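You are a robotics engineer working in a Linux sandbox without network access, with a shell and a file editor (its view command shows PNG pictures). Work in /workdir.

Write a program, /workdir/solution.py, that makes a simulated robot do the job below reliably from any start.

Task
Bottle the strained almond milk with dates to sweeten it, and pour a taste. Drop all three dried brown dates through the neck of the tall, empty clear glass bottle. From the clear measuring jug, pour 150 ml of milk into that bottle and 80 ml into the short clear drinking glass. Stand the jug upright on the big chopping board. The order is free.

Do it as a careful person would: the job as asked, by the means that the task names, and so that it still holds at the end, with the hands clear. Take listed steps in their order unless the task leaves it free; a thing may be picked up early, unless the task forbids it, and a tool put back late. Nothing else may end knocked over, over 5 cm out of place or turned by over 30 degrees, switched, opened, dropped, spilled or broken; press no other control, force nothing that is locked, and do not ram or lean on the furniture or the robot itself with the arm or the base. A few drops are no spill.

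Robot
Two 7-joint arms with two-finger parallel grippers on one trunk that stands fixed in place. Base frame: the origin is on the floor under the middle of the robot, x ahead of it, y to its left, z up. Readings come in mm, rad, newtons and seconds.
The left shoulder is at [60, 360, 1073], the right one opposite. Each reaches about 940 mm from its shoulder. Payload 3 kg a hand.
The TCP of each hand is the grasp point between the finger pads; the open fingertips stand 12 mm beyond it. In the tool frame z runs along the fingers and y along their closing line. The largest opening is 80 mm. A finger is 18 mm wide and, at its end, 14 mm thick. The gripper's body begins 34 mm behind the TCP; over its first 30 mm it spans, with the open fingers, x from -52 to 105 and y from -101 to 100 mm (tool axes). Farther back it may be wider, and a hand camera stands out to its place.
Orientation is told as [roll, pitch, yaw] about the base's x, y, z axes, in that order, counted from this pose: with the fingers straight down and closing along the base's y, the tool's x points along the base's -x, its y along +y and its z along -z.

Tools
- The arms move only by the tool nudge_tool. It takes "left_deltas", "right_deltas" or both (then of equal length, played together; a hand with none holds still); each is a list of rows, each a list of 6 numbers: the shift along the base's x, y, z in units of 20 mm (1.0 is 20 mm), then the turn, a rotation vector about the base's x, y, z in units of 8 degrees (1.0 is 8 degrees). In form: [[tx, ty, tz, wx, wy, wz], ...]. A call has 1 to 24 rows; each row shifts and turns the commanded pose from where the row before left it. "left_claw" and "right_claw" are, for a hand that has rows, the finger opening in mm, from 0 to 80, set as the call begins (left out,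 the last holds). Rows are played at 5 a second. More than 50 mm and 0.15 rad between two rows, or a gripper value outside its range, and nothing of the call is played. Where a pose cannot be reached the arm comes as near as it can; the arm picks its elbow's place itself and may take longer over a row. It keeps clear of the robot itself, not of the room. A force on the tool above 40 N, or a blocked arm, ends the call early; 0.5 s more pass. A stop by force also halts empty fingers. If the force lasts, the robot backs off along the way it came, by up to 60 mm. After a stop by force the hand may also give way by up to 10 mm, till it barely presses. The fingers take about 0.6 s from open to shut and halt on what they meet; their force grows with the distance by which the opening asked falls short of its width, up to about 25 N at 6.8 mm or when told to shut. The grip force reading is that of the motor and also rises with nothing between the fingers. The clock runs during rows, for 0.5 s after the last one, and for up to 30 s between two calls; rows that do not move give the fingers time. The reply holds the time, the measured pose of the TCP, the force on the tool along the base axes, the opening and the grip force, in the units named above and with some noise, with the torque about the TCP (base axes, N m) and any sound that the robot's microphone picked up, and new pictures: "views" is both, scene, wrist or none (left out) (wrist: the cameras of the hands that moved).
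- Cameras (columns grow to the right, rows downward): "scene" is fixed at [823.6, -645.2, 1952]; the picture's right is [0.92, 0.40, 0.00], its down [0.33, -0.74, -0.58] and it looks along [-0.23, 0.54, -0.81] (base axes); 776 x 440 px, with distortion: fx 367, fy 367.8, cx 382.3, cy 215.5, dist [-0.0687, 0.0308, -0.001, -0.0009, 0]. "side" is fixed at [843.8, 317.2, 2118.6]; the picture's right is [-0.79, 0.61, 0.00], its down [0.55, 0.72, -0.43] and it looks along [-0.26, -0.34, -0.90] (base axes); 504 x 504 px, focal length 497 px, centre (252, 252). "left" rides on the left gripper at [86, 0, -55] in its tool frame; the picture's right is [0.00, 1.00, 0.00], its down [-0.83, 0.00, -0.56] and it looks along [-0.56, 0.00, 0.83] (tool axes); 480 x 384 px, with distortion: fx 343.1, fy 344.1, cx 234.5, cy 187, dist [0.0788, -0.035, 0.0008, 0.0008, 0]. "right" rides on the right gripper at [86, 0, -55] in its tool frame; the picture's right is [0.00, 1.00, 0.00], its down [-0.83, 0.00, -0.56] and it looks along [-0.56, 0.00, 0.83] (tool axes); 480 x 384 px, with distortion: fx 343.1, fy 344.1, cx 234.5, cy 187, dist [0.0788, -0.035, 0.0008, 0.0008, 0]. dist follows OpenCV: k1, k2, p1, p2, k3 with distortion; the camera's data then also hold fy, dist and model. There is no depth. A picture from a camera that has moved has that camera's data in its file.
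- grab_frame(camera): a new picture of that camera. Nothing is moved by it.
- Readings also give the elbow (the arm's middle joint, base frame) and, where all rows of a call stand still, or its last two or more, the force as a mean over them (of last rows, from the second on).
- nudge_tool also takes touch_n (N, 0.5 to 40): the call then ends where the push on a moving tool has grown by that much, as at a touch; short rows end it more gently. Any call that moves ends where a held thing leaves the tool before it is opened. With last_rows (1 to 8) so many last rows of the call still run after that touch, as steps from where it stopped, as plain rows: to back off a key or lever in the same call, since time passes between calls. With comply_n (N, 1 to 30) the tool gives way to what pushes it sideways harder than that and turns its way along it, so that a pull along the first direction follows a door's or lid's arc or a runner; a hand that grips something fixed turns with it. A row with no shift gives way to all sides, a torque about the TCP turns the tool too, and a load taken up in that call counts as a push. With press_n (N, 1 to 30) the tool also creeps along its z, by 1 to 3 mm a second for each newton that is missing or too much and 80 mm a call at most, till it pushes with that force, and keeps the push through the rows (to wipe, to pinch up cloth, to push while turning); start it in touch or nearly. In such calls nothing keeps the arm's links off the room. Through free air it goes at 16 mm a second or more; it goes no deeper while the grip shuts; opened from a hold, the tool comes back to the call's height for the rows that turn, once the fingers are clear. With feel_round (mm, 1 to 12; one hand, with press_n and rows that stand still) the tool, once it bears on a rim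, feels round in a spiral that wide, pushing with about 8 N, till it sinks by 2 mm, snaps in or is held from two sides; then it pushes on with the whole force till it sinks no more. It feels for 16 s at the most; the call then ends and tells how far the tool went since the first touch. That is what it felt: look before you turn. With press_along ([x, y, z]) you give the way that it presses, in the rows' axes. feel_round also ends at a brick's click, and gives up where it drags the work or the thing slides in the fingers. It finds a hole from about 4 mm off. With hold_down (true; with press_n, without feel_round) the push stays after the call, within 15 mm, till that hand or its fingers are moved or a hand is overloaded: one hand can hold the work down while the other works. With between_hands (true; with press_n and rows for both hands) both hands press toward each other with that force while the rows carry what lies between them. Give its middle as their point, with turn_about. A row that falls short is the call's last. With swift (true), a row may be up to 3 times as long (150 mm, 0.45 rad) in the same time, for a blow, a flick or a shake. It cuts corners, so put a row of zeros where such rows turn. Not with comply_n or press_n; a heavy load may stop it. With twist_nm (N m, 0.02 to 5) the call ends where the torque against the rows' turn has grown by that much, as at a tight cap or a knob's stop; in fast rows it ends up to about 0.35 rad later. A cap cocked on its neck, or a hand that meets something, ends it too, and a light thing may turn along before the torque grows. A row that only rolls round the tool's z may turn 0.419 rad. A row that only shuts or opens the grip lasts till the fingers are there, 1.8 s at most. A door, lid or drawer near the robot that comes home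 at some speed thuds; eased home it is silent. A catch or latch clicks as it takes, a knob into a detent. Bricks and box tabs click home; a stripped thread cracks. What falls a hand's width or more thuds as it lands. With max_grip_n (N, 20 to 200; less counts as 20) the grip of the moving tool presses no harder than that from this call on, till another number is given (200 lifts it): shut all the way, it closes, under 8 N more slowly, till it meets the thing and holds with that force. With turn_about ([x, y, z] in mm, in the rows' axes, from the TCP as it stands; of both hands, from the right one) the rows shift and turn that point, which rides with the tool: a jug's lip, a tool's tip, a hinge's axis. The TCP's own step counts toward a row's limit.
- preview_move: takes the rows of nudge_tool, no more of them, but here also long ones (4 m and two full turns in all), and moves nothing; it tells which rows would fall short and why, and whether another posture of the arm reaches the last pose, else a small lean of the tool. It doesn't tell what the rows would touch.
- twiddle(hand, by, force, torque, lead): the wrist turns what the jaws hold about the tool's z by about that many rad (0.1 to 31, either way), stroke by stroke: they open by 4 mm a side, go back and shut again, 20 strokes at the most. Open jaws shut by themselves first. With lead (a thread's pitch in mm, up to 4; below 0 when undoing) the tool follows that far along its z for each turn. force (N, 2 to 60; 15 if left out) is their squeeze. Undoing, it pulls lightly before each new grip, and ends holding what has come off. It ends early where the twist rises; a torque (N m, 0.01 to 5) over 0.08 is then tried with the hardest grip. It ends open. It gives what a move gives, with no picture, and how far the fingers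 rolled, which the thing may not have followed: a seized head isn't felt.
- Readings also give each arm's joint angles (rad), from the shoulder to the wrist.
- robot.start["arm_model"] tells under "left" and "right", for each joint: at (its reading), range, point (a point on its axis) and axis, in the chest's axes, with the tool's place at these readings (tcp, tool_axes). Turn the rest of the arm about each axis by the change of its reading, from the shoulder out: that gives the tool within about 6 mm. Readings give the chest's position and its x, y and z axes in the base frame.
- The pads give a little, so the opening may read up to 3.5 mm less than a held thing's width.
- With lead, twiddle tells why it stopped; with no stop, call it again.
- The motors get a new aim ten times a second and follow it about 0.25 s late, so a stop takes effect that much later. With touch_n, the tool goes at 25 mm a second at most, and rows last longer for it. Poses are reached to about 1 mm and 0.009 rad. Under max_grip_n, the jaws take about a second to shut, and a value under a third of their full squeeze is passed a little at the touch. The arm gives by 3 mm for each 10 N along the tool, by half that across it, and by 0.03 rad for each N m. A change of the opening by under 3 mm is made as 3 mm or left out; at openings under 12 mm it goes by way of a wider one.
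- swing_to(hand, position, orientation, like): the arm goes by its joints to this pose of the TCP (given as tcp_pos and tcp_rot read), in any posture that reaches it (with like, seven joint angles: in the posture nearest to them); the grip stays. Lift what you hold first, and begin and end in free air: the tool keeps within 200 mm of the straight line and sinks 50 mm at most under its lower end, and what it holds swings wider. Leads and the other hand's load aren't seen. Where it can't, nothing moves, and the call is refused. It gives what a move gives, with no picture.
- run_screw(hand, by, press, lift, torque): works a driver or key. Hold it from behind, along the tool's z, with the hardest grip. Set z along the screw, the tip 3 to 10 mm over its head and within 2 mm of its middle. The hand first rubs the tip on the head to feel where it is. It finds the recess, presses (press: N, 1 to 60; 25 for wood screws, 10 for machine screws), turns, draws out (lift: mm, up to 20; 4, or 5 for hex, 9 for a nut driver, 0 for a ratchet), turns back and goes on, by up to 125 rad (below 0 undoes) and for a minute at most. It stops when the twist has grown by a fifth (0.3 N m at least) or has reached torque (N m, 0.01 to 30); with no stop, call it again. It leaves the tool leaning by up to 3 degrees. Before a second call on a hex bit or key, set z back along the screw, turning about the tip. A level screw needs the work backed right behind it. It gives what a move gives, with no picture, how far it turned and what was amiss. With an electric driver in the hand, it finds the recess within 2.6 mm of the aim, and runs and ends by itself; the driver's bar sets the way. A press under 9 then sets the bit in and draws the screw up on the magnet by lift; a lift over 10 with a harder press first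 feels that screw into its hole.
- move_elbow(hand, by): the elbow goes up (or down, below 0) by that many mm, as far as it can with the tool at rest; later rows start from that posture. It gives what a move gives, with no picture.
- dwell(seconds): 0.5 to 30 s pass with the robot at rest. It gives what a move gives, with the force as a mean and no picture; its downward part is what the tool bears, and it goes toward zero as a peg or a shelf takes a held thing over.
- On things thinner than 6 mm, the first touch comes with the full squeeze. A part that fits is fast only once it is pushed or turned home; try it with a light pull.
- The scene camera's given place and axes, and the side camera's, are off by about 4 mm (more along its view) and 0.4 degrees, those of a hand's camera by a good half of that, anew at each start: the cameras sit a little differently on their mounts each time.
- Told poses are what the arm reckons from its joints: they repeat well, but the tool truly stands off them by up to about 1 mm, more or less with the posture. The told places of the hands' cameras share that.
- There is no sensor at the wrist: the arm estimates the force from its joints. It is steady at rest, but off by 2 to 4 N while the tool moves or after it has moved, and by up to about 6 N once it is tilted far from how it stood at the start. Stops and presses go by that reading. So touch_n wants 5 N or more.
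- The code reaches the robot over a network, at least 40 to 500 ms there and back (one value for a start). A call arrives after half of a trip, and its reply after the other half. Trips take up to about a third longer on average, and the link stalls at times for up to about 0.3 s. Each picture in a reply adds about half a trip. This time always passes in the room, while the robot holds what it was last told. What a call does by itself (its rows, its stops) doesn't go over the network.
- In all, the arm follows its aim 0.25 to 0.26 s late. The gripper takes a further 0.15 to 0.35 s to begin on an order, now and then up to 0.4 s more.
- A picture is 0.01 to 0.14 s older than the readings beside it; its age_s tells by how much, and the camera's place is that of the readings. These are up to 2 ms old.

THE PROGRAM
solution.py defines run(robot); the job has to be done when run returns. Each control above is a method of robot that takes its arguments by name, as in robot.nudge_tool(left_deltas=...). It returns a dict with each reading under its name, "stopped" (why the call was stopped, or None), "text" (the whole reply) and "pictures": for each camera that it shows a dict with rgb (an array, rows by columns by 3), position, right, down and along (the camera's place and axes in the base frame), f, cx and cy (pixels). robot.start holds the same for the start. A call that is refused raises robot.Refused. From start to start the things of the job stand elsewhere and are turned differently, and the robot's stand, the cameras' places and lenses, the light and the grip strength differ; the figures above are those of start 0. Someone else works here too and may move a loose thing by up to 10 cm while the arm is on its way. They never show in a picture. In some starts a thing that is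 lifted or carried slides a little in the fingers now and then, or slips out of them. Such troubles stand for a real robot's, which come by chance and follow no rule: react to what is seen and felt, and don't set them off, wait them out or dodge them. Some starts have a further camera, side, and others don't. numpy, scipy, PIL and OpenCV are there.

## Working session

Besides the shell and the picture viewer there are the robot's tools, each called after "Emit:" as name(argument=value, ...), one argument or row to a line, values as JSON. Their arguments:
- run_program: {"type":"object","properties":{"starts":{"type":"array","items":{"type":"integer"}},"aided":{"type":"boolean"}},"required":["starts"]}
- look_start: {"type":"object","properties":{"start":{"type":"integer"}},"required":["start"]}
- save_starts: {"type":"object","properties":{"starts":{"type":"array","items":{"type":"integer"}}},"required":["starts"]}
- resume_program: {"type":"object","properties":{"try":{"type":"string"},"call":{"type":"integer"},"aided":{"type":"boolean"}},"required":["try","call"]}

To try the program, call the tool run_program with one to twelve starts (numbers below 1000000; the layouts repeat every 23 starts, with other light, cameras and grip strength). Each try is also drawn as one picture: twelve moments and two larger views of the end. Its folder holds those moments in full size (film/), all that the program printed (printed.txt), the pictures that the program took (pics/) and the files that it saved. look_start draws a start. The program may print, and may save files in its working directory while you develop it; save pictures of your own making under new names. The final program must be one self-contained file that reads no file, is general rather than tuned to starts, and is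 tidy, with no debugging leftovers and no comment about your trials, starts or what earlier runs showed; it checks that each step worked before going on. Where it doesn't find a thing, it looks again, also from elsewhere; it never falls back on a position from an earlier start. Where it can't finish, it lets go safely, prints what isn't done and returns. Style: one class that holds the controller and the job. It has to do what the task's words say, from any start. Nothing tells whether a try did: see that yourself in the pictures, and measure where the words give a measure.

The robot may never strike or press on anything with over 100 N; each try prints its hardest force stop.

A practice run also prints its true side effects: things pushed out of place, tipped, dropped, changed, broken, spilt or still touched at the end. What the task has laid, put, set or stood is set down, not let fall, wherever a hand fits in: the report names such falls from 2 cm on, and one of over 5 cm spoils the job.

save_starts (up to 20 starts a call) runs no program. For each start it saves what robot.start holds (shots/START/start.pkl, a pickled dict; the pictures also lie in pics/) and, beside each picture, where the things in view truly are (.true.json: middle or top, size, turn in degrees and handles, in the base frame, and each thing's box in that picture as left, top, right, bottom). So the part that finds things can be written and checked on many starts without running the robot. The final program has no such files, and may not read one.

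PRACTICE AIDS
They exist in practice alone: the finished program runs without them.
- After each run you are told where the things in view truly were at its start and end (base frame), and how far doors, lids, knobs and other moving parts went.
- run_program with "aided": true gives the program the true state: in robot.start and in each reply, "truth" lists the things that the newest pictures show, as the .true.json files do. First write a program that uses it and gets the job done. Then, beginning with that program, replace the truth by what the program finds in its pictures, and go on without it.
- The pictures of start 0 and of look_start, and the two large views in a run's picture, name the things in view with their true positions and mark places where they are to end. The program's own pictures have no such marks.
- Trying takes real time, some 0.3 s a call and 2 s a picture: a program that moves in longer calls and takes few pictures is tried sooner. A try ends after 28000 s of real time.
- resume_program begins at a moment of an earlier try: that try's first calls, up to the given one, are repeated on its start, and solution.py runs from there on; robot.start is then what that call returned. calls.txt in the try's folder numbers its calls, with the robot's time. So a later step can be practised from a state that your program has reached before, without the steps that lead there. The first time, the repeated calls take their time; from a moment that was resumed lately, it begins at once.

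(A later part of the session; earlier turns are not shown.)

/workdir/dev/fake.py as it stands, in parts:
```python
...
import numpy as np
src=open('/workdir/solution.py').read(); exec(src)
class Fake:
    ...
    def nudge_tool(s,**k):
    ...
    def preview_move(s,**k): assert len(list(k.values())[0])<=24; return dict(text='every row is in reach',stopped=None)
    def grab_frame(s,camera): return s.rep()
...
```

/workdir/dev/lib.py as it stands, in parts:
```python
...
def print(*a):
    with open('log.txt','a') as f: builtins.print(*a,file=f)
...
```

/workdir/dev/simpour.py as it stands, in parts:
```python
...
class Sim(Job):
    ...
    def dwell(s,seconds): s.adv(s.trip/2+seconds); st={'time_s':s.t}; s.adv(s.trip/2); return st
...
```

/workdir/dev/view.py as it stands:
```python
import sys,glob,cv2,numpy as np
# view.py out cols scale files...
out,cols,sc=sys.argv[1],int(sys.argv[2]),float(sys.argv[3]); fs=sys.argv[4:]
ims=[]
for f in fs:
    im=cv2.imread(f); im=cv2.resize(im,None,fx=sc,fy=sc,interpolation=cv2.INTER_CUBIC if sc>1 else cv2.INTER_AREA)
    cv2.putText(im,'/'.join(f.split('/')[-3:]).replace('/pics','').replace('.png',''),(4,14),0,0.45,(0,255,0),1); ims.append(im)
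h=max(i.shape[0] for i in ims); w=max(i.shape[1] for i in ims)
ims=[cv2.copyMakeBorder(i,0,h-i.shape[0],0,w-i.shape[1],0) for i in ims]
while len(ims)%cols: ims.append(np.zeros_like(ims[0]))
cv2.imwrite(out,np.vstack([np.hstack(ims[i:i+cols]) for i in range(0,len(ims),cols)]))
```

Emit:
run_program(
  starts=[112,120,92,93,94,96,98,99,104,105,107,110],
  aided=true,
)

```text
start 112: the program ran to its end; ended at 219 s after 170 calls; force stops 0; side effects: none; picture: runs/026_start112/film.png
truly, at the start (base frame, mm): dried date middle [751.0, -148.0, 928.0], turned 90.0 degrees; glass bottle middle [639.0, 78.0, 1038.0], turned 90.0 degrees; dried date middle [842.0, -148.0, 927.0], turned 91.0 degrees; dried date middle [809.0, -21.0, 928.0], turned 90.0 degrees; measuring jug middle [771.0, 290.0, 972.0], turned 90.0 degrees; drinking glass middle [626.0, 260.0, 955.0], turned -42.0 degrees; big chopping board middle [758.0, -67.0, 910.0], turned 90.0 degrees
truly, at the end (base frame, mm): dried date middle [666.0, 67.0, 935.0], turned -110.0 degrees; glass bottle middle [639.0, 78.0, 1038.0], turned 90.0 degrees; dried date middle [650.0, 76.0, 944.0], turned -162.0 degrees; dried date middle [653.0, 98.0, 939.0], turned -76.0 degrees; measuring jug middle [583.0, -46.0, 992.0], turned -179.0 degrees; drinking glass middle [626.0, 260.0, 955.0], turned -42.0 degrees; big chopping board middle [758.0, -67.0, 910.0], turned 90.0 degrees; funnel middle [605.0, 418.0, 962.0], turned 90.0 degrees
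truly, parts that move: hanging ring turns from -80 (shut) to 80 (open) degrees: -0 at the start, -0 to -0 on the way, -0 at the end
Done: the dates and about 149 ml are in the bottle, about 78 ml in the glass, and the jug stands on the board.

start 120: the program ran to its end; ended at 284 s after 175 calls; force stops 0; side effects: none; picture: runs/026_start120/film.png
truly, at the start (base frame, mm): dried date middle [552.0, -21.0, 928.0], turned -86.0 degrees; glass bottle middle [679.0, -239.0, 1038.0], turned -86.0 degrees; dried date middle [461.0, -28.0, 927.0], turned -85.0 degrees; dried date middle [502.0, -152.0, 928.0], turned -85.0 degrees; measuring jug middle [701.0, 254.0, 972.0], turned -21.0 degrees; drinking glass middle [382.0, 275.0, 955.0], turned -114.0 degrees; big chopping board middle [550.0, -103.0, 910.0], turned -85.0 degrees
truly, at the end (base frame, mm): dried date middle [683.0, -230.0, 938.0], turned 86.0 degrees; glass bottle middle [679.0, -239.0, 1038.0], turned -86.0 degrees; dried date middle [659.0, -235.0, 938.0], turned 68.0 degrees; dried date middle [672.0, -216.0, 942.0], turned 128.0 degrees; measuring jug middle [736.0, -105.0, 992.0], turned 160.0 degrees; drinking glass middle [382.0, 275.0, 955.0], turned -115.0 degrees; big chopping board middle [550.0, -103.0, 910.0], turned -85.0 degrees; funnel middle [405.0, 418.0, 962.0], turned 90.0 degrees; almond jar lid middle [380.0, 690.0, 1034.0], turned 90.0 degrees; blender cup middle [631.0, -466.0, 984.0], turned 90.0 degrees; cream bowl middle [580.0, 455.0, 932.0], turned 90.0 degrees
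truly, parts that move: hanging ring turns from -80 (shut) to 80 (open) degrees: -0 at the start, -0 to -0 on the way, -0 at the end
Done: the dates and about 150 ml are in the bottle, about 82 ml in the glass, and the jug stands on the board.

start 92: the program ran to its end; ended at 222 s after 162 calls; force stops 0; side effects: none; picture: runs/026_start92/film.png
truly, at the start (base frame, mm): dried date middle [700.0, -199.0, 928.0], turned 90.0 degrees; glass bottle middle [589.0, 28.0, 1038.0], turned 90.0 degrees; dried date middle [792.0, -198.0, 927.0], turned 91.0 degrees; dried date middle [759.0, -71.0, 928.0], turned 90.0 degrees; measuring jug middle [793.0, 223.0, 972.0], turned -160.0 degrees; drinking glass middle [544.0, 203.0, 955.0], turned -172.0 degrees; big chopping board middle [708.0, -117.0, 910.0], turned 90.0 degrees
truly, at the end (base frame, mm): dried date middle [596.0, 51.0, 938.0], turned 147.0 degrees; glass bottle middle [589.0, 28.0, 1038.0], turned 90.0 degrees; dried date middle [607.0, 19.0, 938.0], turned 138.0 degrees; dried date middle [568.0, 25.0, 938.0], turned -64.0 degrees; measuring jug middle [523.0, -89.0, 992.0], turned 165.0 degrees; drinking glass middle [544.0, 203.0, 955.0], turned -172.0 degrees; big chopping board middle [708.0, -117.0, 910.0], turned 90.0 degrees; almond jar lid middle [530.0, 640.0, 1034.0], turned 90.0 degrees; funnel middle [555.0, 368.0, 962.0], turned 90.0 degrees
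truly, parts that move: hanging ring turns from -80 (shut) to 80 (open) degrees: -0 at the start, -0 to -0 on the way, -0 at the end; second peninsula chest drawer slides from 0 (shut) to 475 (open) mm: 0 at the start, 0 to 0 on the way, 0 at the end; third peninsula chest drawer slides from 0 (shut) to 475 (open) mm: 0 at the start, 0 to 0 on the way, 0 at the end
Done: the dates and about 148 ml are in the bottle, about 78 ml in the glass, and the jug stands on the board.

start 93: the program ran to its end; ended at 271 s after 186 calls; force stops 0; side effects: none; picture: runs/026_start93/film.png
truly, at the start (base frame, mm): dried date middle [700.0, -199.0, 928.0], turned 90.0 degrees; glass bottle middle [589.0, 28.0, 1038.0], turned 90.0 degrees; dried date middle [792.0, -198.0, 927.0], turned 91.0 degrees; dried date middle [759.0, -71.0, 928.0], turned 90.0 degrees; measuring jug middle [746.0, 205.0, 972.0], turned 163.0 degrees; drinking glass middle [514.0, 200.0, 955.0], turned -32.0 degrees; big chopping board middle [708.0, -117.0, 910.0], turned 90.0 degrees
truly, at the end (base frame, mm): dried date middle [591.0, 56.0, 938.0], turned 169.0 degrees; glass bottle middle [589.0, 28.0, 1038.0], turned 90.0 degrees; dried date middle [610.0, 28.0, 937.0], turned 171.0 degrees; dried date middle [575.0, 44.0, 938.0], turned -89.0 degrees; measuring jug middle [798.0, 33.0, 992.0], turned 142.0 degrees; drinking glass middle [514.0, 200.0, 955.0], turned -32.0 degrees; big chopping board middle [708.0, -117.0, 910.0], turned 90.0 degrees; funnel middle [555.0, 368.0, 962.0], turned 90.0 degrees
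truly, parts that move: hanging ring turns from -80 (shut) to 80 (open) degrees: -0 at the start, -0 to -0 on the way, -0 at the end
Done: the dates and about 145 ml are in the bottle, about 82 ml in the glass, and the jug stands on the board.

start 94: the program ran to its end; ended at 240 s after 179 calls; force stops 0; side effects: none; picture: runs/026_start94/film.png
truly, at the start (base frame, mm): dried date middle [696.0, -285.0, 928.0], turned 88.0 degrees; glass bottle middle [592.0, -55.0, 1038.0], turned 88.0 degrees; dried date middle [787.0, -288.0, 927.0], turned 89.0 degrees; dried date middle [759.0, -160.0, 928.0], turned 89.0 degrees; measuring jug middle [721.0, 190.0, 972.0], turned 90.0 degrees; drinking glass middle [586.0, 187.0, 955.0], turned 110.0 degrees; big chopping board middle [706.0, -204.0, 910.0], turned 89.0 degrees
truly, at the end (base frame, mm): dried date middle [581.0, -54.0, 938.0], turned -119.0 degrees; glass bottle middle [592.0, -55.0, 1038.0], turned 88.0 degrees; dried date middle [588.0, -26.0, 937.0], turned -168.0 degrees; dried date middle [610.0, -47.0, 938.0], turned -124.0 degrees; measuring jug middle [552.0, -182.0, 992.0], turned 167.0 degrees; drinking glass middle [586.0, 187.0, 955.0], turned 110.0 degrees; big chopping board middle [706.0, -204.0, 910.0], turned 89.0 degrees; almond jar lid middle [530.0, 590.0, 1034.0], turned 90.0 degrees; funnel middle [555.0, 318.0, 962.0], turned 90.0 degrees; almond jar middle [530.0, 590.0, 969.0], turned 90.0 degrees
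truly, parts that move: hanging ring turns from -80 (shut) to 80 (open) degrees: -0 at the start, -0.9 to 3.9 on the way, 3.9 at the end
Done: the dates and about 150 ml are in the bottle, about 80 ml in the glass, and the jug stands on the board.

start 96: the program ran to its end; ended at 257 s after 173 calls; force stops 0; side effects: none; picture: runs/026_start96/film.png
truly, at the start (base frame, mm): dried date middle [700.0, -249.0, 928.0], turned 90.0 degrees; glass bottle middle [589.0, -22.0, 1038.0], turned 90.0 degrees; dried date middle [792.0, -248.0, 927.0], turned 91.0 degrees; dried date middle [759.0, -121.0, 928.0], turned 90.0 degrees; measuring jug middle [761.0, 148.0, 972.0], turned -177.0 degrees; drinking glass middle [616.0, 141.0, 955.0], turned -5.0 degrees; big chopping board middle [708.0, -167.0, 910.0], turned 90.0 degrees; bottle lid middle [526.0, 23.0, 926.0], turned 90.0 degrees
truly, at the end (base frame, mm): dried date middle [576.0, -7.0, 938.0], turned -88.0 degrees; glass bottle middle [589.0, -22.0, 1038.0], turned 90.0 degrees; dried date middle [581.0, -33.0, 937.0], turned 63.0 degrees; dried date middle [598.0, -8.0, 938.0], turned -53.0 degrees; measuring jug middle [517.0, -131.0, 992.0], turned -164.0 degrees; drinking glass middle [616.0, 141.0, 955.0], turned -5.0 degrees; big chopping board middle [708.0, -167.0, 910.0], turned 90.0 degrees; almond jar lid middle [530.0, 590.0, 1034.0], turned 90.0 degrees; funnel middle [555.0, 318.0, 962.0], turned 90.0 degrees; almond jar middle [530.0, 590.0, 969.0], turned 90.0 degrees
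truly, parts that move: hanging ring turns from -80 (shut) to 80 (open) degrees: -0 at the start, -0 to 11.5 on the way, 3.4 at the end
Done: the dates and about 155 ml are in the bottle, about 77 ml in the glass, and the jug stands on the board.

start 98: the program ran to its end; ended at 312 s after 197 calls; force stops 0; side effects: none; picture: runs/026_start98/film.png
truly, at the start (base frame, mm): dried date middle [750.0, -199.0, 928.0], turned 90.0 degrees; glass bottle middle [639.0, 28.0, 1038.0], turned 90.0 degrees; dried date middle [842.0, -198.0, 927.0], turned 91.0 degrees; dried date middle [809.0, -71.0, 928.0], turned 90.0 degrees; measuring jug middle [873.0, 208.0, 972.0], turned 179.0 degrees; drinking glass middle [644.0, 222.0, 955.0], turned 123.0 degrees; big chopping board middle [758.0, -117.0, 910.0], turned 90.0 degrees
truly, at the end (base frame, mm): dried date middle [628.0, 47.0, 937.0], turned -128.0 degrees; glass bottle middle [639.0, 28.0, 1038.0], turned 90.0 degrees; dried date middle [654.0, 16.0, 940.0], turned 144.0 degrees; dried date middle [653.0, 44.0, 938.0], turned -85.0 degrees; measuring jug middle [581.0, -97.0, 992.0], turned -143.0 degrees; drinking glass middle [644.0, 222.0, 955.0], turned 123.0 degrees; big chopping board middle [758.0, -117.0, 910.0], turned 90.0 degrees; almond jar lid middle [580.0, 640.0, 1034.0], turned 90.0 degrees; funnel middle [605.0, 368.0, 962.0], turned 90.0 degrees
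truly, parts that move: hanging ring turns from -80 (shut) to 80 (open) degrees: -0 at the start, -0 to -0 on the way, -0 at the end; kitchen scale tare button slides from 0 (shut) to 2 (open) mm: -0 at the start, -0 to -0 on the way, -0 at the end
Done: the dates and about 150 ml are in the bottle, about 78 ml in the glass, and the jug stands on the board.

start 99: the program ran to its end; ended at 319 s after 177 calls; force stops 0; side effects: none; picture: runs/026_start99/film.png
truly, at the start (base frame, mm): dried date middle [743.0, -234.0, 928.0], turned 104.0 degrees; glass bottle middle [578.0, -42.0, 1038.0], turned 104.0 degrees; dried date middle [831.0, -211.0, 927.0], turned 105.0 degrees; dried date middle [768.0, -96.0, 928.0], turned 105.0 degrees; measuring jug middle [771.0, 240.0, 972.0], turned 90.0 degrees; drinking glass middle [545.0, 230.0, 955.0], turned -161.0 degrees; big chopping board middle [730.0, -153.0, 910.0], turned 105.0 degrees
truly, at the end (base frame, mm): dried date middle [599.0, -46.0, 939.0], turned 136.0 degrees; glass bottle middle [578.0, -42.0, 1038.0], turned 105.0 degrees; dried date middle [563.0, -27.0, 937.0], turned 106.0 degrees; dried date middle [584.0, -17.0, 938.0], turned -39.0 degrees; measuring jug middle [820.0, 31.0, 992.0], turned 157.0 degrees; drinking glass middle [545.0, 230.0, 955.0], turned -161.0 degrees; big chopping board middle [730.0, -153.0, 910.0], turned 105.0 degrees; almond jar lid middle [580.0, 640.0, 1034.0], turned 90.0 degrees; funnel middle [605.0, 368.0, 962.0], turned 90.0 degrees
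truly, parts that move: hanging ring turns from -80 (shut) to 80 (open) degrees: -0 at the start, -0 to -0 on the way, -0 at the end; kitchen scale tare button slides from 0 (shut) to 2 (open) mm: -0 at the start, -0 to -0 on the way, -0 at the end
Done: the dates and about 152 ml are in the bottle, about 77 ml in the glass, and the jug stands on the board.

start 104: the program ran to its end; ended at 313 s after 190 calls; force stops 0; side effects: none; picture: runs/026_start104/film.png
truly, at the start (base frame, mm): dried date middle [701.0, -198.0, 928.0], turned 90.0 degrees; glass bottle middle [589.0, 28.0, 1038.0], turned 90.0 degrees; dried date middle [792.0, -198.0, 927.0], turned 91.0 degrees; dried date middle [759.0, -71.0, 928.0], turned 90.0 degrees; measuring jug middle [912.0, 226.0, 972.0], turned 79.0 degrees; drinking glass middle [602.0, 170.0, 955.0], turned -90.0 degrees; big chopping board middle [708.0, -117.0, 910.0], turned 90.0 degrees
truly, at the end (base frame, mm): dried date middle [582.0, 54.0, 938.0], turned -174.0 degrees; glass bottle middle [589.0, 28.0, 1038.0], turned 90.0 degrees; dried date middle [608.0, 37.0, 938.0], turned -178.0 degrees; dried date middle [579.0, 36.0, 939.0], turned -107.0 degrees; measuring jug middle [818.0, 30.0, 992.0], turned 143.0 degrees; drinking glass middle [602.0, 170.0, 955.0], turned -90.0 degrees; big chopping board middle [708.0, -117.0, 910.0], turned 90.0 degrees; almond jar lid middle [530.0, 640.0, 1034.0], turned 90.0 degrees; funnel middle [555.0, 368.0, 962.0], turned 90.0 degrees
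truly, parts that move: hanging ring turns from -80 (shut) to 80 (open) degrees: -0 at the start, -4 to 1.8 on the way, 1.8 at the end; kitchen scale tare button slides from 0 (shut) to 2 (open) mm: -0 at the start, -0 to -0 on the way, -0 at the end
Done: the dates and about 149 ml are in the bottle, about 80 ml in the glass, and the jug stands on the board.

start 105: the program ran to its end; ended at 253 s after 183 calls; force stops 0; side effects: none; picture: runs/026_start105/film.png
truly, at the start (base frame, mm): dried date middle [650.0, -249.0, 928.0], turned 90.0 degrees; glass bottle middle [539.0, -22.0, 1038.0], turned 90.0 degrees; dried date middle [742.0, -248.0, 927.0], turned 91.0 degrees; dried date middle [709.0, -121.0, 928.0], turned 90.0 degrees; measuring jug middle [739.0, 173.0, 972.0], turned -177.0 degrees; drinking glass middle [464.0, 139.0, 955.0], turned 32.0 degrees; big chopping board middle [658.0, -167.0, 910.0], turned 90.0 degrees
truly, at the end (base frame, mm): dried date middle [527.0, -14.0, 938.0], turned 42.0 degrees; glass bottle middle [539.0, -22.0, 1038.0], turned 90.0 degrees; dried date middle [546.0, -37.0, 937.0], turned 135.0 degrees; dried date middle [520.0, -44.0, 939.0], turned -29.0 degrees; measuring jug middle [478.0, -139.0, 992.0], turned 150.0 degrees; drinking glass middle [464.0, 139.0, 955.0], turned 32.0 degrees; big chopping board middle [658.0, -167.0, 910.0], turned 90.0 degrees; funnel middle [505.0, 318.0, 962.0], turned 90.0 degrees
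truly, parts that move: hanging ring turns from -80 (shut) to 80 (open) degrees: -0 at the start, -6.7 to 3.6 on the way, 3.6 at the end
Done: the dates and about 153 ml are in the bottle, about 80 ml in the glass, and the jug stands on the board.

start 107: the program ran to its end; ended at 273 s after 175 calls; force stops 0; side effects: date broken; picture: runs/026_start107/film.png
truly, at the start (base frame, mm): dried date middle [750.0, -149.0, 928.0], turned 90.0 degrees; glass bottle middle [639.0, 78.0, 1038.0], turned 90.0 degrees; dried date middle [842.0, -148.0, 927.0], turned 91.0 degrees; dried date middle [809.0, -21.0, 928.0], turned 90.0 degrees; measuring jug middle [872.0, 264.0, 972.0], turned -23.0 degrees; drinking glass middle [670.0, 233.0, 955.0], turned 77.0 degrees; big chopping board middle [758.0, -67.0, 910.0], turned 90.0 degrees
truly, at the end (base frame, mm): dried date middle [619.0, 100.0, 938.0], turned -140.0 degrees; glass bottle middle [639.0, 78.0, 1038.0], turned 90.0 degrees; dried date middle [656.0, 68.0, 939.0], turned -165.0 degrees; dried date middle [647.0, 92.0, 939.0], turned -74.0 degrees; measuring jug middle [566.0, -56.0, 992.0], turned -179.0 degrees; drinking glass middle [670.0, 233.0, 955.0], turned 77.0 degrees; big chopping board middle [758.0, -67.0, 910.0], turned 90.0 degrees; funnel middle [605.0, 418.0, 962.0], turned 90.0 degrees
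truly, parts that move: hanging ring turns from -80 (shut) to 80 (open) degrees: -0 at the start, -0 to -0 on the way, -0 at the end
Done: the dates and about 150 ml are in the bottle, about 78 ml in the glass, and the jug stands on the board.

start 110: the program ran to its end; ended at 218 s after 161 calls; force stops 0; side effects: none; picture: runs/026_start110/film.png
truly, at the start (base frame, mm): dried date middle [673.0, -254.0, 928.0], turned 85.0 degrees; glass bottle middle [583.0, -18.0, 1038.0], turned 85.0 degrees; dried date middle [764.0, -262.0, 927.0], turned 85.0 degrees; dried date middle [743.0, -132.0, 928.0], turned 85.0 degrees; measuring jug middle [778.0, 243.0, 972.0], turned 178.0 degrees; drinking glass middle [590.0, 174.0, 955.0], turned 49.0 degrees; big chopping board middle [688.0, -173.0, 910.0], turned 85.0 degrees
truly, at the end (base frame, mm): dried date middle [587.0, -42.0, 938.0], turned -147.0 degrees; glass bottle middle [583.0, -18.0, 1038.0], turned 85.0 degrees; dried date middle [590.0, 13.0, 938.0], turned 165.0 degrees; dried date middle [576.0, -3.0, 938.0], turned -92.0 degrees; measuring jug middle [506.0, -135.0, 992.0], turned 178.0 degrees; drinking glass middle [590.0, 174.0, 955.0], turned 49.0 degrees; big chopping board middle [688.0, -173.0, 910.0], turned 85.0 degrees; almond jar lid middle [530.0, 640.0, 1034.0], turned 90.0 degrees; funnel middle [555.0, 368.0, 962.0], turned 90.0 degrees
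truly, parts that move: hanging ring turns from -80 (shut) to 80 (open) degrees: -0 at the start, -0 to -0 on the way, -0 at the end
Done: the dates and about 152 ml are in the bottle, about 77 ml in the glass, and the jug stands on the board.
```

```bash
cd /workdir; cp -r dev/src dev/src_ctx7a; grep -v -E " tilt " runs/026_start107/log.txt | cut -c1-230 | grep -A60 "stand_jug"; grep -E "MISB|SHIFT" runs/026_start107/log.txt; echo; for r in runs/02[456]_*; do echo -n "${r:5}: "; grep -E "fingers (left|right) 1[25] " $r/log.txt | awk '{printf "%s/%s/%s ",$3,$4,$5}'; grep -m1 -E "fingers (left|right) 0 " $r/log.txt | awk '{printf "  G=%s",$5}'; echo; done
```

```text
[118 t=177.1] stand_jug [] -> True 60.3s
   grip right [ 0. 90.  0.] [ 750. -150.  928.   87.] reach 721
   fingers right 15 17.0 15.0
[126 t=193.9] pick_date [] -> right 27.3s
   [128] confirm bottle True [636.81  80.48 920.  ] shift [-2.81  2.19]  
   [133] confirm bottle True [635.25  80.48 920.  ] shift [-1.56  0.  ]  
   TEXT ["right joints allow a turn about the tool's z of: [0.873, -4.712]", 'heard: thud']
   [136] risen 1.75
[136 t=208.6] drop_date ['right'] -> True 36.6s
   grip right [180. 120.  -6.] [806. -20. 928.  85.] reach 820
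   fingers right 15 16.6 11.5
[143 t=222.7] pick_date [] -> right 29.5s
   [145] confirm bottle True [637.43  80.16 920.  ] shift [ 2.19 -0.31]  
   [150] confirm bottle True [637.75  80.16 920.  ] shift [0.31 0.  ]  
   TEXT ["right joints allow a turn about the tool's z of: [3.491, -2.094]", 'heard: thud']
   [153] risen 1.25
[153 t=237.5] drop_date ['right'] -> True 33.8s
   grip right [ 0. 90. -6.] [ 841. -147.  928.   89.] reach 810
   [159 t=248.0] STOP nudge_tool stopped in row 6 (right hand): the held thing left the tool; the commanded pose is now the measured one
   fingers right 15 14.6 1.2
   fingers right 12 12.4 2.3
[161 t=253.2] pick_date [] -> right 27.0s
   [163] confirm bottle True [637.43  79.85 920.  ] shift [-0.31 -0.31]  
   REFUSED swing_to it found no way there; nothing moved
   REFUSED swing_to it found no way there; nothing moved
   [168] confirm bottle True [637.43  80.16 920.  ] shift [0.   0.31]  
   TEXT ["right joints allow a turn about the tool's z of: [0.873, -4.712]", 'heard: thud']
   [171] risen 1.75
[171 t=267.9] drop_date ['right'] -> True 32.1s
END {'bottle': np.float64(149.95960270299298), 'glass': np.float64(77.98105405342469)} {'bottle', 'glass'} 3 True 173 272.9
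MISBELIEF []

024_start100: 15/17.6/9.2 15/17.4/7.8 15/17.2/6.3   G=30.0
024_start101: 15/17.2/9.4 15/16.5/7.2 15/17.5/9.5   G=33.8
024_start102: 15/17.8/12.0 15/17.4/10.2 15/16.8/6.3   G=36.8
024_start103: 15/16.8/4.6 15/17.9/7.9 15/17.5/8.0   G=23.3
024_start92: 15/17.3/9.1 15/17.4/14.1 15/16.6/5.3   G=43.8
024_start93: 15/17.9/10.0 15/17.7/7.7 15/17.0/4.7   G=26.5
024_start94: 15/16.7/6.2 15/17.8/11.8 15/17.6/9.4   G=30.9
024_start95: 15/17.3/8.9 15/17.5/11.5 15/16.3/7.8   G=37.2
024_start96: 15/17.6/9.2 15/16.5/6.8 15/17.6/12.3   G=34.2
024_start97:   G=30.0
024_start98: 15/16.5/6.4 15/16.5/13.3 15/16.5/10.9   G=41.6
024_start99: 15/17.1/14.5 15/17.1/14.4 15/16.5/8.5   G=40.7
025_start104: 15/18.0/8.0 15/17.7/7.9 15/17.1/3.4   G=22.8
025_start105: 15/17.9/9.7 15/17.5/8.3 15/16.7/6.7   G=21.9
025_start106: 15/17.9/10.8 15/17.7/10.5 15/16.8/5.0   G=25.5
025_start107: 15/17.0/11.8 15/16.6/11.2 15/16.4/6.6   G=40.8
025_start108: 15/17.3/13.3 15/16.6/6.8 15/17.1/12.3   G=37.4
025_start109: 15/17.6/8.3 15/17.8/7.6 15/16.9/4.3   G=22.4
025_start110: 15/16.9/11.5 15/16.9/12.9 15/16.5/7.4   G=36.1
025_start111: 15/17.2/11.6 15/16.9/13.3 15/16.7/6.5   G=35.8
025_start112: 15/16.7/12.1 15/17.0/11.6 15/16.0/8.1   G=37.7
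025_start113: 15/17.9/9.4 15/17.6/8.6 15/17.1/4.9   G=20.1
025_start114: 15/17.4/12.2 15/17.0/12.3 15/16.6/8.5   G=32.4
025_start120: 15/17.2/11.9   G=38.3
026_start104: 15/18.0/8.0 15/16.8/6.6 15/18.0/8.2   G=23.0
026_start105: 15/17.9/7.8 15/17.9/8.1 15/17.2/5.9   G=21.9
026_start107: 15/17.0/15.0 15/16.6/11.5 15/14.6/1.2 12/12.4/2.3   G=40.8
026_start110: 15/16.3/9.1 15/16.9/12.8 15/16.9/11.2   G=35.7
026_start112: 15/16.7/12.2 15/17.3/14.9 15/16.3/8.8   G=38.2
026_start120: 15/17.2/12.0 15/16.8/6.3 15/17.2/11.8   G=37.9
026_start92: 15/17.6/10.9 15/17.4/14.5 15/16.6/5.7   G=43.9
026_start93: 15/16.8/5.4 15/17.7/9.6 15/17.5/9.5   G=25.8
026_start94: 15/16.7/6.4 15/17.6/8.5 15/17.3/7.8   G=31.1
026_start96: 15/17.6/9.7 15/16.6/6.7 15/17.7/9.8   G=34.0
026_start98: 15/16.5/12.6 15/16.7/13.1 15/16.2/6.7   G=41.1
026_start99: 15/17.1/15.2 15/16.8/14.9 15/16.2/8.9   G=41.1
```

```bash
cd /workdir; grep -h -A1 "grip " runs/025_start107/log.txt | cut -c1-120; sed -n 153,166p runs/026_start107/calls.txt | tr '\n' ';'; echo; grep -h "grip " runs/02[456]_*/log.txt | awk '{$1="";$2="";print}' | sed 's/\] \[.*reach/] /' | awk '{r=$NF; $NF=""; print}' | sort | uniq -c | sort -rn | head -20; F=$(ls runs/026_start107/pics/*right.png | sort -t/ -k4 -n | tail -4); echo $F; python3 dev/view.py dev/v.png 2 1.5 $F; ls runs/026_start107/film
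```

```text
   grip right [ 0. 90.  0.] [ 750. -150.  928.   88.] reach 721
   fingers right 15 17.0 11.8
--
   grip right [180. 120.  -6.] [806. -20. 928.  84.] reach 820
   fingers right 15 16.6 11.2
--
   grip right [ 0. 90. -6.] [ 841. -146.  928.   90.] reach 810
   fingers right 15 16.4 6.6
153 237.7 s grab_frame;154 240.2 s swing_to;155 240.4 s grab_frame;156 242.5 s nudge_tool;157 242.7 s grab_frame;158 245.5 s nudge_tool;159 248.0 s nudge_tool;160 249.9 s nudge_tool;161 253.2 s nudge_tool;162 254.3 s swing_to;163 254.5 s grab_frame;164 257.2 s swing_to;165 259.3 s swing_to;166 261.7 s swing_to;
     67 [ 0. 90. 0.] 
     12 [180. 90. 0.] 
      6 [ 0. 90. -6.] 
      6 [ 0. 75. 0.] 
      5 [180. 120. -6.] 
      4 [ 0. 90. 6.] 
      3 [180. 105. 0.] 
      1 [ 0. 75. -6.] 
runs/026_start107/pics/166_right.png runs/026_start107/pics/168_right.png runs/026_start107/pics/185_right.png runs/026_start107/pics/188_right.png
00_0s.png
01_21s.png
02_40s.png
03_59s.png
04_78s.png
05_95s.png
06_123s.png
07_145s.png
08_172s.png
09_205s.png
10_242s.png
11_273s.png
```

View /workdir/dev/v.png

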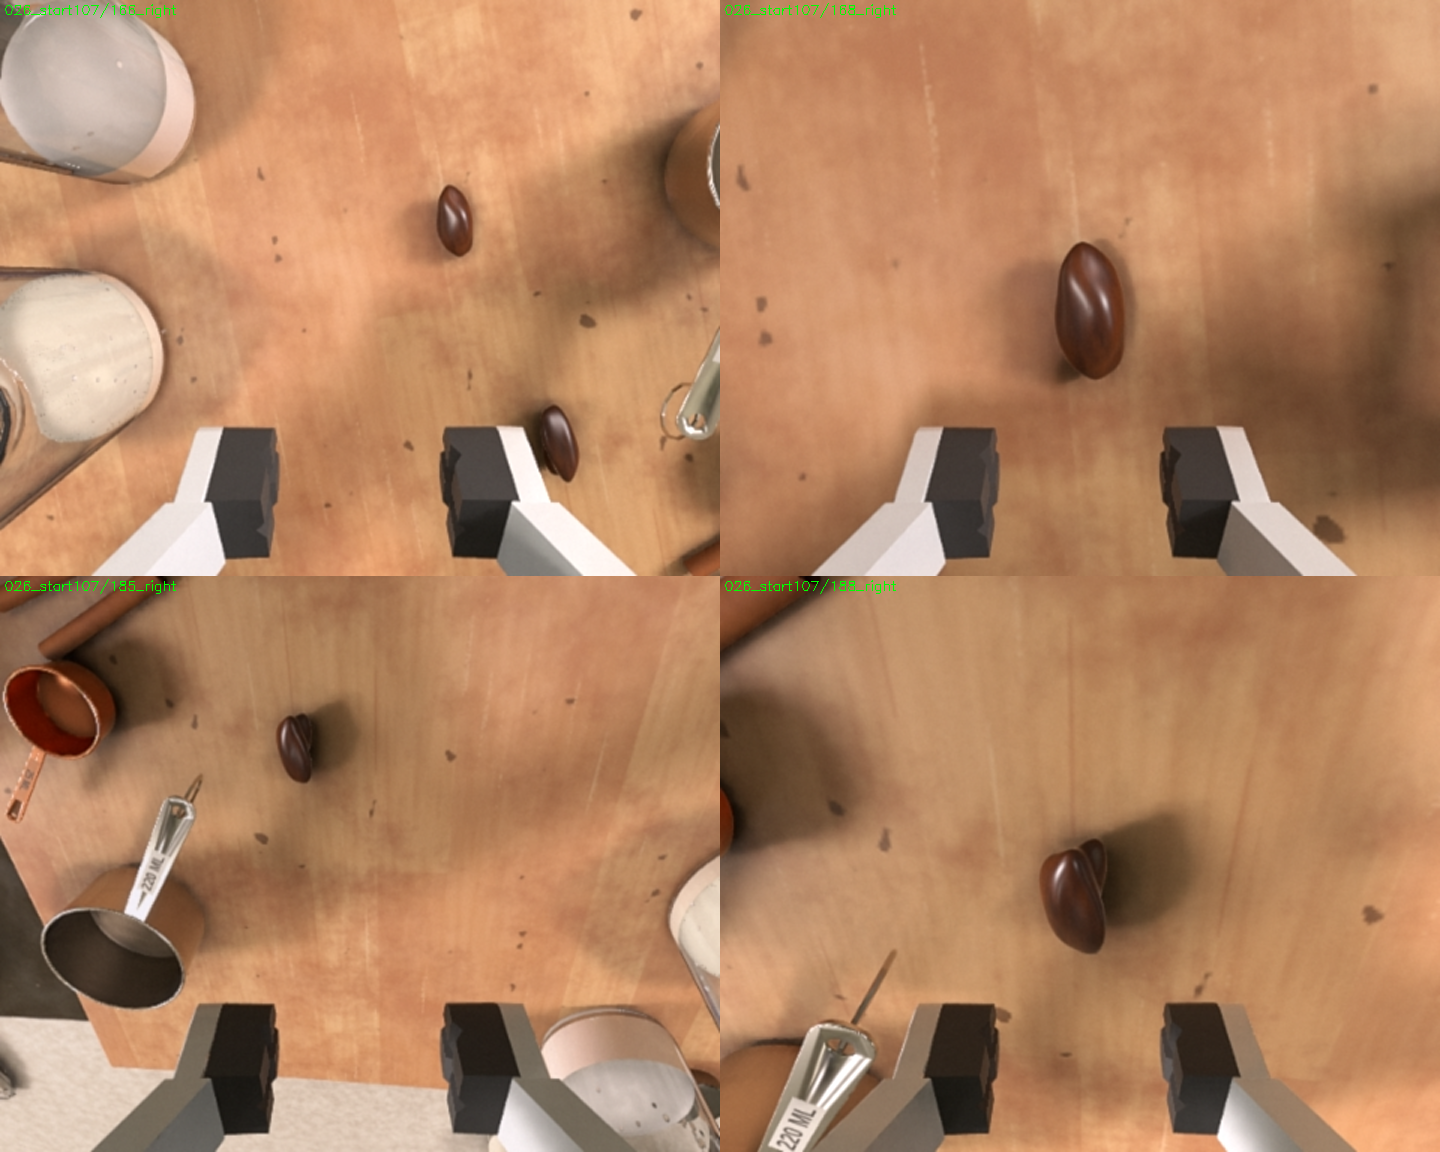

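```bash
cd /workdir
cat > dev/hooks/x_date.py <<'E'
import numpy as np
from PIL import Image
def show(tag,r):
    d=[t for t in r.get('truth',[]) if t['name']=='dried date' and t['centre'][0]>780]
    print(tag,r.get('time_s'),'w',r.get('right_width'),'f',r.get('right_finger_force'),'F',r.get('right_wrist_force'),'tcp',r.get('right_tcp_pos'),r.get('stopped'),[(t['centre'],t.get('size'),t['yaw'],t.get('tilt')) for t in d])
def run(robot):
    Z=[[0]*6]
    show('start',robot.start)
    show('grip',robot.nudge_tool(right_deltas=Z*6,right_claw=15,max_grip_n=20))
    show('pic',robot.grab_frame(camera='right'))
    for _ in range(2): show('dwell',robot.dwell(seconds=0.5))
    show('open',robot.nudge_tool(right_deltas=Z*6,right_claw=34,views='wrist'))
    show('up',robot.nudge_tool(right_deltas=[[0,0,.5,0,0,0]]*5,views='wrist'))
E
cp dev/hooks/x_date.py solution.py; grep -B3 -A8 "held thing left" runs/022_start84/log.txt | cut -c1-170
```

```text
   TEXT ["right joints allow a turn about the tool's z of: [1.047, -4.538]", 'heard: thud']
   [162] risen 1.5
[162 t=274.4] drop_date ['right'] -> True 27.5s
   [174 t=296.0] STOP nudge_tool stopped in row 3 (right hand): the held thing left the tool; the commanded pose is now the measured one
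   fingers right 15 15.1 3.2
[176 t=301.9] pick_date [] -> None 28.1s
   fingers right 15 15.7 1.9
[188 t=323.8] pick_date [] -> None 27.5s
   [197 t=340.1] ['right hand out of reach, approached as far as the arm can: row 6 (row 6: the arm is stretched; short by 17.0 mm and 0.0 rad)']
   not arrived right [  5.45   3.1  -15.34] [-0. -0.  0.] [0.21 1.18 0.24 0.47 0.3  1.52 1.51]
   [198 t=341.2] ['right hand out of reach, approached as far as the arm can: row 1 (row 1: the arm is stretched; short by 12.0 mm and 0.0 rad)']
   not arrived right [  7.74 -15.85  29.14] [-0.  0. -0.] [0.21 1.18 0.25 0.45 0.29 1.55 1.52]
```

Emit:
resume_program(
  try="026_start107",
  call=158,
  aided=true,
)

```text
start 107: the program ran to its end; ended at 255 s after 6 calls; force stops 0; side effects: date broken; picture: runs/027_start107/film.png
truly, at the start (base frame, mm): dried date middle [750.0, -149.0, 928.0], turned 90.0 degrees; glass bottle middle [639.0, 78.0, 1038.0], turned 90.0 degrees; dried date middle [842.0, -148.0, 927.0], turned 91.0 degrees; dried date middle [809.0, -21.0, 928.0], turned 90.0 degrees; measuring jug middle [872.0, 264.0, 972.0], turned -23.0 degrees; drinking glass middle [670.0, 233.0, 955.0], turned 77.0 degrees; big chopping board middle [758.0, -67.0, 910.0], turned 90.0 degrees
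truly, at the end (base frame, mm): dried date middle [620.0, 100.0, 938.0], turned -142.0 degrees; glass bottle middle [639.0, 78.0, 1038.0], turned 90.0 degrees; dried date middle [841.0, -148.0, 927.0], turned 89.0 degrees; dried date middle [650.0, 89.0, 939.0], turned -82.0 degrees; measuring jug middle [566.0, -56.0, 992.0], turned -179.0 degrees; drinking glass middle [670.0, 233.0, 955.0], turned 77.0 degrees; big chopping board middle [758.0, -67.0, 910.0], turned 90.0 degrees; hanging ring middle [893.0, -130.0, 952.0], turned to -0.0 degrees (shut -80.0, open 80.0); cinnamon stick middle [928.0, -211.0, 925.0], turned 27.0 degrees; copper measuring scoop middle [973.0, -147.0, 931.0], turned 52.0 degrees; cinnamon stick middle [942.0, -228.0, 925.0], turned 20.0 degrees; steel measuring cup middle [933.0, -64.0, 943.0], turned -121.0 degrees; top peninsula chest drawer middle [765.0, -182.0, 779.0], slid to 0.0 (shut 0.0, open 475.0); blender cup middle [831.0, -466.0, 984.0], turned 90.0 degrees; bottle lid middle [576.0, 123.0, 926.0], turned 90.0 degrees; second peninsula chest drawer middle [765.0, -182.0, 635.0], slid to 0.0 (shut 0.0, open 475.0)
truly, parts that move: hanging ring turns from -80 (shut) to 80 (open) degrees: -0 at the start, -0 to -0 on the way, -0 at the end; kitchen scale tare button slides from 0 (shut) to 2 (open) mm: -0 at the start, -0 to -0 on the way, -0 at the end; top peninsula chest drawer slides from 0 (shut) to 475 (open) mm: 0 at the start, 0 to 0 on the way, 0 at the end; second peninsula chest drawer slides from 0 (shut) to 475 (open) mm: 0 at the start, 0 to 0 on the way, 0 at the end
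start 245.5 w 33.6 f 0.0 F [-0.7, -0.4, 0.2] tcp [839.6, -146.5, 936.6] None [([842.0, -148.0, 927.0], [40.0, 20.0, 17.0], 91.0, 15)]
grip 248.0 w 14.6 f 1.6 F [-0.6, -0.4, 0.1] tcp [839.6, -146.5, 936.4] stopped in row 6 (right hand): the held thing left the tool; the commanded pose is now the measured one [([840.0, -148.0, 927.0], [40.0, 20.0, 17.0], 88.0, 12)]
pic None w None f None F None tcp None None [([840.0, -148.0, 927.0], [40.0, 20.0, 17.0], 89.0, 13)]
dwell 249.5 w 14.8 f 0.0 F [-0.6, -0.4, 0.2] tcp [839.6, -146.5, 936.4] None [([841.0, -148.0, 927.0], [40.0, 20.0, 17.0], 89.0, 14)]
dwell 250.7 w 14.8 f 0.2 F [-0.6, -0.4, 0.1] tcp [839.6, -146.5, 936.4] None [([841.0, -148.0, 927.0], [40.0, 20.0, 17.0], 89.0, 14)]
open 252.8 w 33.8 f 0.1 F [-0.7, -0.4, 0.2] tcp [839.6, -146.5, 936.4] None [([841.0, -148.0, 927.0], [40.0, 20.0, 17.0], 89.0, 14)]
up 254.6 w 33.8 f 0.1 F [-0.4, -0.8, -0.3] tcp [839.6, -146.6, 986.1] None [([841.0, -148.0, 927.0], [40.0, 20.0, 17.0], 89.0, 14)]
```

```bash
cd /workdir; python3 dev/view.py dev/v.png 3 1.1 $(ls runs/027_start107/pics/*right.png | tail -3); python3 - <<'E'
s=open('/workdir/dev/hooks/x_date.py').read(); s=s[:s.index('def run')]
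open('/workdir/dev/hooks/x_head.py','w').write(s)
open('/workdir/solution.py','w').write(s+'''def run(robot):
    Z=[[0]*6]
    show('start',robot.start)
    for w in (24,21,18,15):
        show(w,robot.nudge_tool(right_deltas=Z*6,right_claw=w,max_grip_n=20))
    for _ in range(2): show('dwell',robot.dwell(seconds=0.5))
    show('open',robot.nudge_tool(right_deltas=Z*6,right_claw=34))
    show('up',robot.nudge_tool(right_deltas=[[0,0,.5,0,0,0]]*5))
''')
E
```

```text
(no output)
```

View /workdir/dev/v.png

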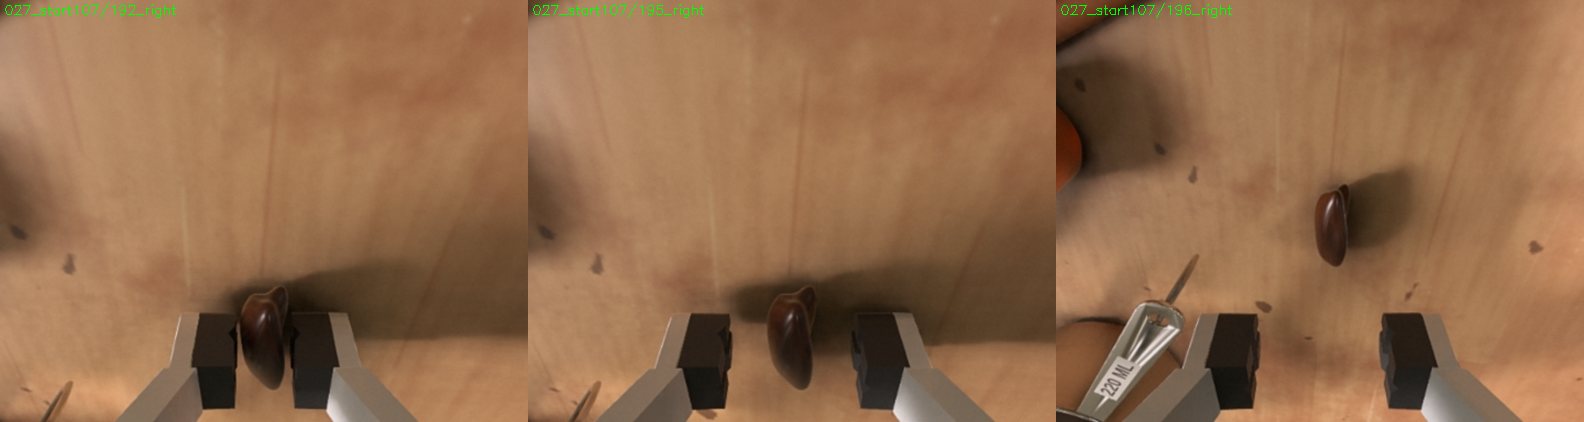

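Emit:
resume_program(
  try="026_start107",
  call=158,
)

```text
start 107: the program ran to its end; ended at 260 s after 8 calls; force stops 0; side effects: date broken; picture: runs/028_start107/film.png
truly, at the start (base frame, mm): dried date middle [750.0, -149.0, 928.0], turned 90.0 degrees; glass bottle middle [639.0, 78.0, 1038.0], turned 90.0 degrees; dried date middle [842.0, -148.0, 927.0], turned 91.0 degrees; dried date middle [809.0, -21.0, 928.0], turned 90.0 degrees; measuring jug middle [872.0, 264.0, 972.0], turned -23.0 degrees; drinking glass middle [670.0, 233.0, 955.0], turned 77.0 degrees; big chopping board middle [758.0, -67.0, 910.0], turned 90.0 degrees
truly, at the end (base frame, mm): glass bottle middle [639.0, 78.0, 1038.0], turned 90.0 degrees; dried date middle [840.0, -148.0, 927.0], turned 92.0 degrees; measuring jug middle [566.0, -56.0, 992.0], turned -179.0 degrees; drinking glass middle [670.0, 233.0, 955.0], turned 77.0 degrees; big chopping board middle [758.0, -67.0, 910.0], turned 90.0 degrees; hanging ring middle [893.0, -130.0, 952.0], turned to -0.0 degrees (shut -80.0, open 80.0); cinnamon stick middle [928.0, -211.0, 925.0], turned 27.0 degrees; copper measuring scoop middle [973.0, -147.0, 931.0], turned 52.0 degrees; cinnamon stick middle [942.0, -228.0, 925.0], turned 20.0 degrees; steel measuring cup middle [933.0, -64.0, 943.0], turned -121.0 degrees; blender cup middle [831.0, -466.0, 984.0], turned 90.0 degrees; bottle lid middle [576.0, 123.0, 926.0], turned 90.0 degrees; steel mixing bowl middle [1200.0, -200.0, 945.0], turned 90.0 degrees; funnel middle [605.0, 418.0, 962.0], turned 90.0 degrees; nut milk bag middle [1202.0, 67.0, 924.0]
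truly, parts that move: hanging ring turns from -80 (shut) to 80 (open) degrees: -0 at the start, -0 to -0 on the way, -0 at the end
start 245.5 w 33.6 f 0.0 F [-0.7, -0.4, 0.2] tcp [839.6, -146.5, 936.6] None []
24 247.8 w 24.4 f 0.1 F [-0.6, -0.4, 0.1] tcp [839.6, -146.5, 936.4] None []
21 249.7 w 21.2 f 0.0 F [-0.6, -0.4, 0.1] tcp [839.6, -146.5, 936.4] None []
18 251.6 w 18.4 f 0.7 F [-0.6, -0.4, 0.2] tcp [839.6, -146.5, 936.4] None []
15 253.9 w 14.4 f 0.0 F [-0.7, -0.2, 0.5] tcp [839.6, -146.5, 936.3] stopped in row 6 (right hand): the held thing left the tool; the commanded pose is now the measured one []
dwell 255.1 w 14.6 f 0.1 F [-0.5, -0.1, -0.1] tcp [839.6, -146.5, 936.3] None []
dwell 256.3 w 14.6 f 0.1 F [-0.5, -0.1, -0.1] tcp [839.6, -146.5, 936.3] None []
open 258.4 w 33.6 f 0.1 F [-0.5, -0.1, -0.1] tcp [839.6, -146.5, 936.3] None []
up 260.1 w 33.6 f 0.0 F [0.4, -0.1, -0.6] tcp [839.3, -146.4, 986.1] None []
```

```bash
cd /workdir; cat dev/hooks/x_head.py > solution.py; cat >> solution.py <<'E'
def run(robot):
    Z=[[0]*6]
    def s(r): return '%.1f:%.1f/%.1f%s'%(r['time_s'],r['right_width'],r['right_finger_force'],' STOP' if r['stopped'] else '')
    for w in (18,17.5,17,16.5,16,15.5,15,14.5):
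        out=[s(robot.nudge_tool(right_deltas=Z,right_claw=w,max_grip_n=20))]
        for k in range(5):
            r=robot.preview_move(right_deltas=Z)
            if 'right_width' in r: out.append(s(r))
        for k in range(2): r=robot.dwell(seconds=0.5); out.append(s(r))
        print(w,' '.join(out))
        robot.nudge_tool(right_deltas=Z*3,right_claw=26)
        if r['right_finger_force']<.5 and w<17: break
E
```

```text
(no output)
```

Emit:
resume_program(
  try="026_start107",
  call=158,
)

```text
start 107: the program ran to its end; ended at 271 s after 36 calls; force stops 0; side effects: date broken; picture: runs/029_start107/film.png
truly, at the start (base frame, mm): dried date middle [750.0, -149.0, 928.0], turned 90.0 degrees; glass bottle middle [639.0, 78.0, 1038.0], turned 90.0 degrees; dried date middle [842.0, -148.0, 927.0], turned 91.0 degrees; dried date middle [809.0, -21.0, 928.0], turned 90.0 degrees; measuring jug middle [872.0, 264.0, 972.0], turned -23.0 degrees; drinking glass middle [670.0, 233.0, 955.0], turned 77.0 degrees; big chopping board middle [758.0, -67.0, 910.0], turned 90.0 degrees
truly, at the end (base frame, mm): glass bottle middle [639.0, 78.0, 1038.0], turned 90.0 degrees; dried date middle [840.0, -147.0, 927.0], turned 89.0 degrees; measuring jug middle [566.0, -56.0, 992.0], turned -179.0 degrees; drinking glass middle [670.0, 233.0, 955.0], turned 77.0 degrees; big chopping board middle [758.0, -67.0, 910.0], turned 90.0 degrees; hanging ring middle [893.0, -130.0, 952.0], turned to -0.0 degrees (shut -80.0, open 80.0); cinnamon stick middle [928.0, -211.0, 925.0], turned 27.0 degrees; copper measuring scoop middle [973.0, -147.0, 931.0], turned 52.0 degrees; cinnamon stick middle [942.0, -228.0, 925.0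], turned 20.0 degrees; steel measuring cup middle [933.0, -64.0, 943.0], turned -121.0 degrees; blender cup middle [831.0, -466.0, 984.0], turned 90.0 degrees; bottle lid middle [576.0, 123.0, 926.0], turned 90.0 degrees; steel mixing bowl middle [1200.0, -200.0, 945.0], turned 90.0 degrees; funnel middle [605.0, 418.0, 962.0], turned 90.0 degrees; nut milk bag middle [1202.0, 67.0, 924.0]
truly, parts that move: hanging ring turns from -80 (shut) to 80 (open) degrees: -0 at the start, -0 to -0 on the way, -0 at the end
18 247.0:19.2/0.1 249.1:19.2/0.0 250.3:19.2/0.1
17.5 253.5:17.6/1.3 255.7:17.6/2.2 256.9:17.6/1.6
17 259.7:16.6/6.5 261.9:16.6/6.7 263.1:16.6/6.8
16.5 266.2:12.6/22.3 STOP 268.4:16.4/0.1 269.5:16.4/0.1
```

```bash
cd /workdir; cat dev/hooks/x_head.py > solution.py; cat >> solution.py <<'E'
def run(robot):
    Z=[[0]*6]
    def s(r): return '%.1f:%.1f/%.1f%s'%(r['time_s'],r['right_width'],r['right_finger_force'],' STOP' if r['stopped'] else '')
    for w in (15,15,14.5,14.5,14,14,13.5,15.5,15.5,16,16,16.5,17):
        a=robot.nudge_tool(right_deltas=Z,right_claw=w,max_grip_n=200); r=robot.dwell(seconds=0.5)
        print(w,s(a),s(r))
        robot.nudge_tool(right_deltas=Z,right_claw=34)
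        if r['right_finger_force']<.5 and w<17: break
E
```

```text
(no output)
```

Emit:
resume_program(
  try="026_start107",
  call=158,
)

```text
start 107: the program ran to its end; ended at 253 s after 6 calls; force stops 0; side effects: date broken; picture: runs/030_start107/film.png
truly, at the start (base frame, mm): dried date middle [750.0, -149.0, 928.0], turned 90.0 degrees; glass bottle middle [639.0, 78.0, 1038.0], turned 90.0 degrees; dried date middle [842.0, -148.0, 927.0], turned 91.0 degrees; dried date middle [809.0, -21.0, 928.0], turned 90.0 degrees; measuring jug middle [872.0, 264.0, 972.0], turned -23.0 degrees; drinking glass middle [670.0, 233.0, 955.0], turned 77.0 degrees; big chopping board middle [758.0, -67.0, 910.0], turned 90.0 degrees
truly, at the end (base frame, mm): glass bottle middle [639.0, 78.0, 1038.0], turned 90.0 degrees; dried date middle [840.0, -147.0, 927.0], turned 91.0 degrees; measuring jug middle [566.0, -56.0, 992.0], turned -179.0 degrees; drinking glass middle [670.0, 233.0, 955.0], turned 77.0 degrees; big chopping board middle [758.0, -67.0, 910.0], turned 90.0 degrees; hanging ring middle [893.0, -130.0, 952.0], turned to -0.0 degrees (shut -80.0, open 80.0); cinnamon stick middle [928.0, -211.0, 925.0], turned 27.0 degrees; copper measuring scoop middle [973.0, -147.0, 931.0], turned 52.0 degrees; cinnamon stick middle [942.0, -228.0, 925.0], turned 20.0 degrees; steel measuring cup middle [933.0, -64.0, 943.0], turned -121.0 degrees; blender cup middle [831.0, -466.0, 984.0], turned 90.0 degrees; bottle lid middle [576.0, 123.0, 926.0], turned 90.0 degrees; steel mixing bowl middle [1200.0, -200.0, 945.0], turned 90.0 degrees; funnel middle [605.0, 418.0, 962.0], turned 90.0 degrees; nut milk bag middle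 [1202.0, 67.0, 924.0]
truly, parts that move: hanging ring turns from -80 (shut) to 80 (open) degrees: -0 at the start, -0 to -0 on the way, -0 at the end
15 246.6:16.4/7.3 247.8:16.4/6.8
15 251.1:14.8/0.1 STOP 252.3:14.8/0.1
```

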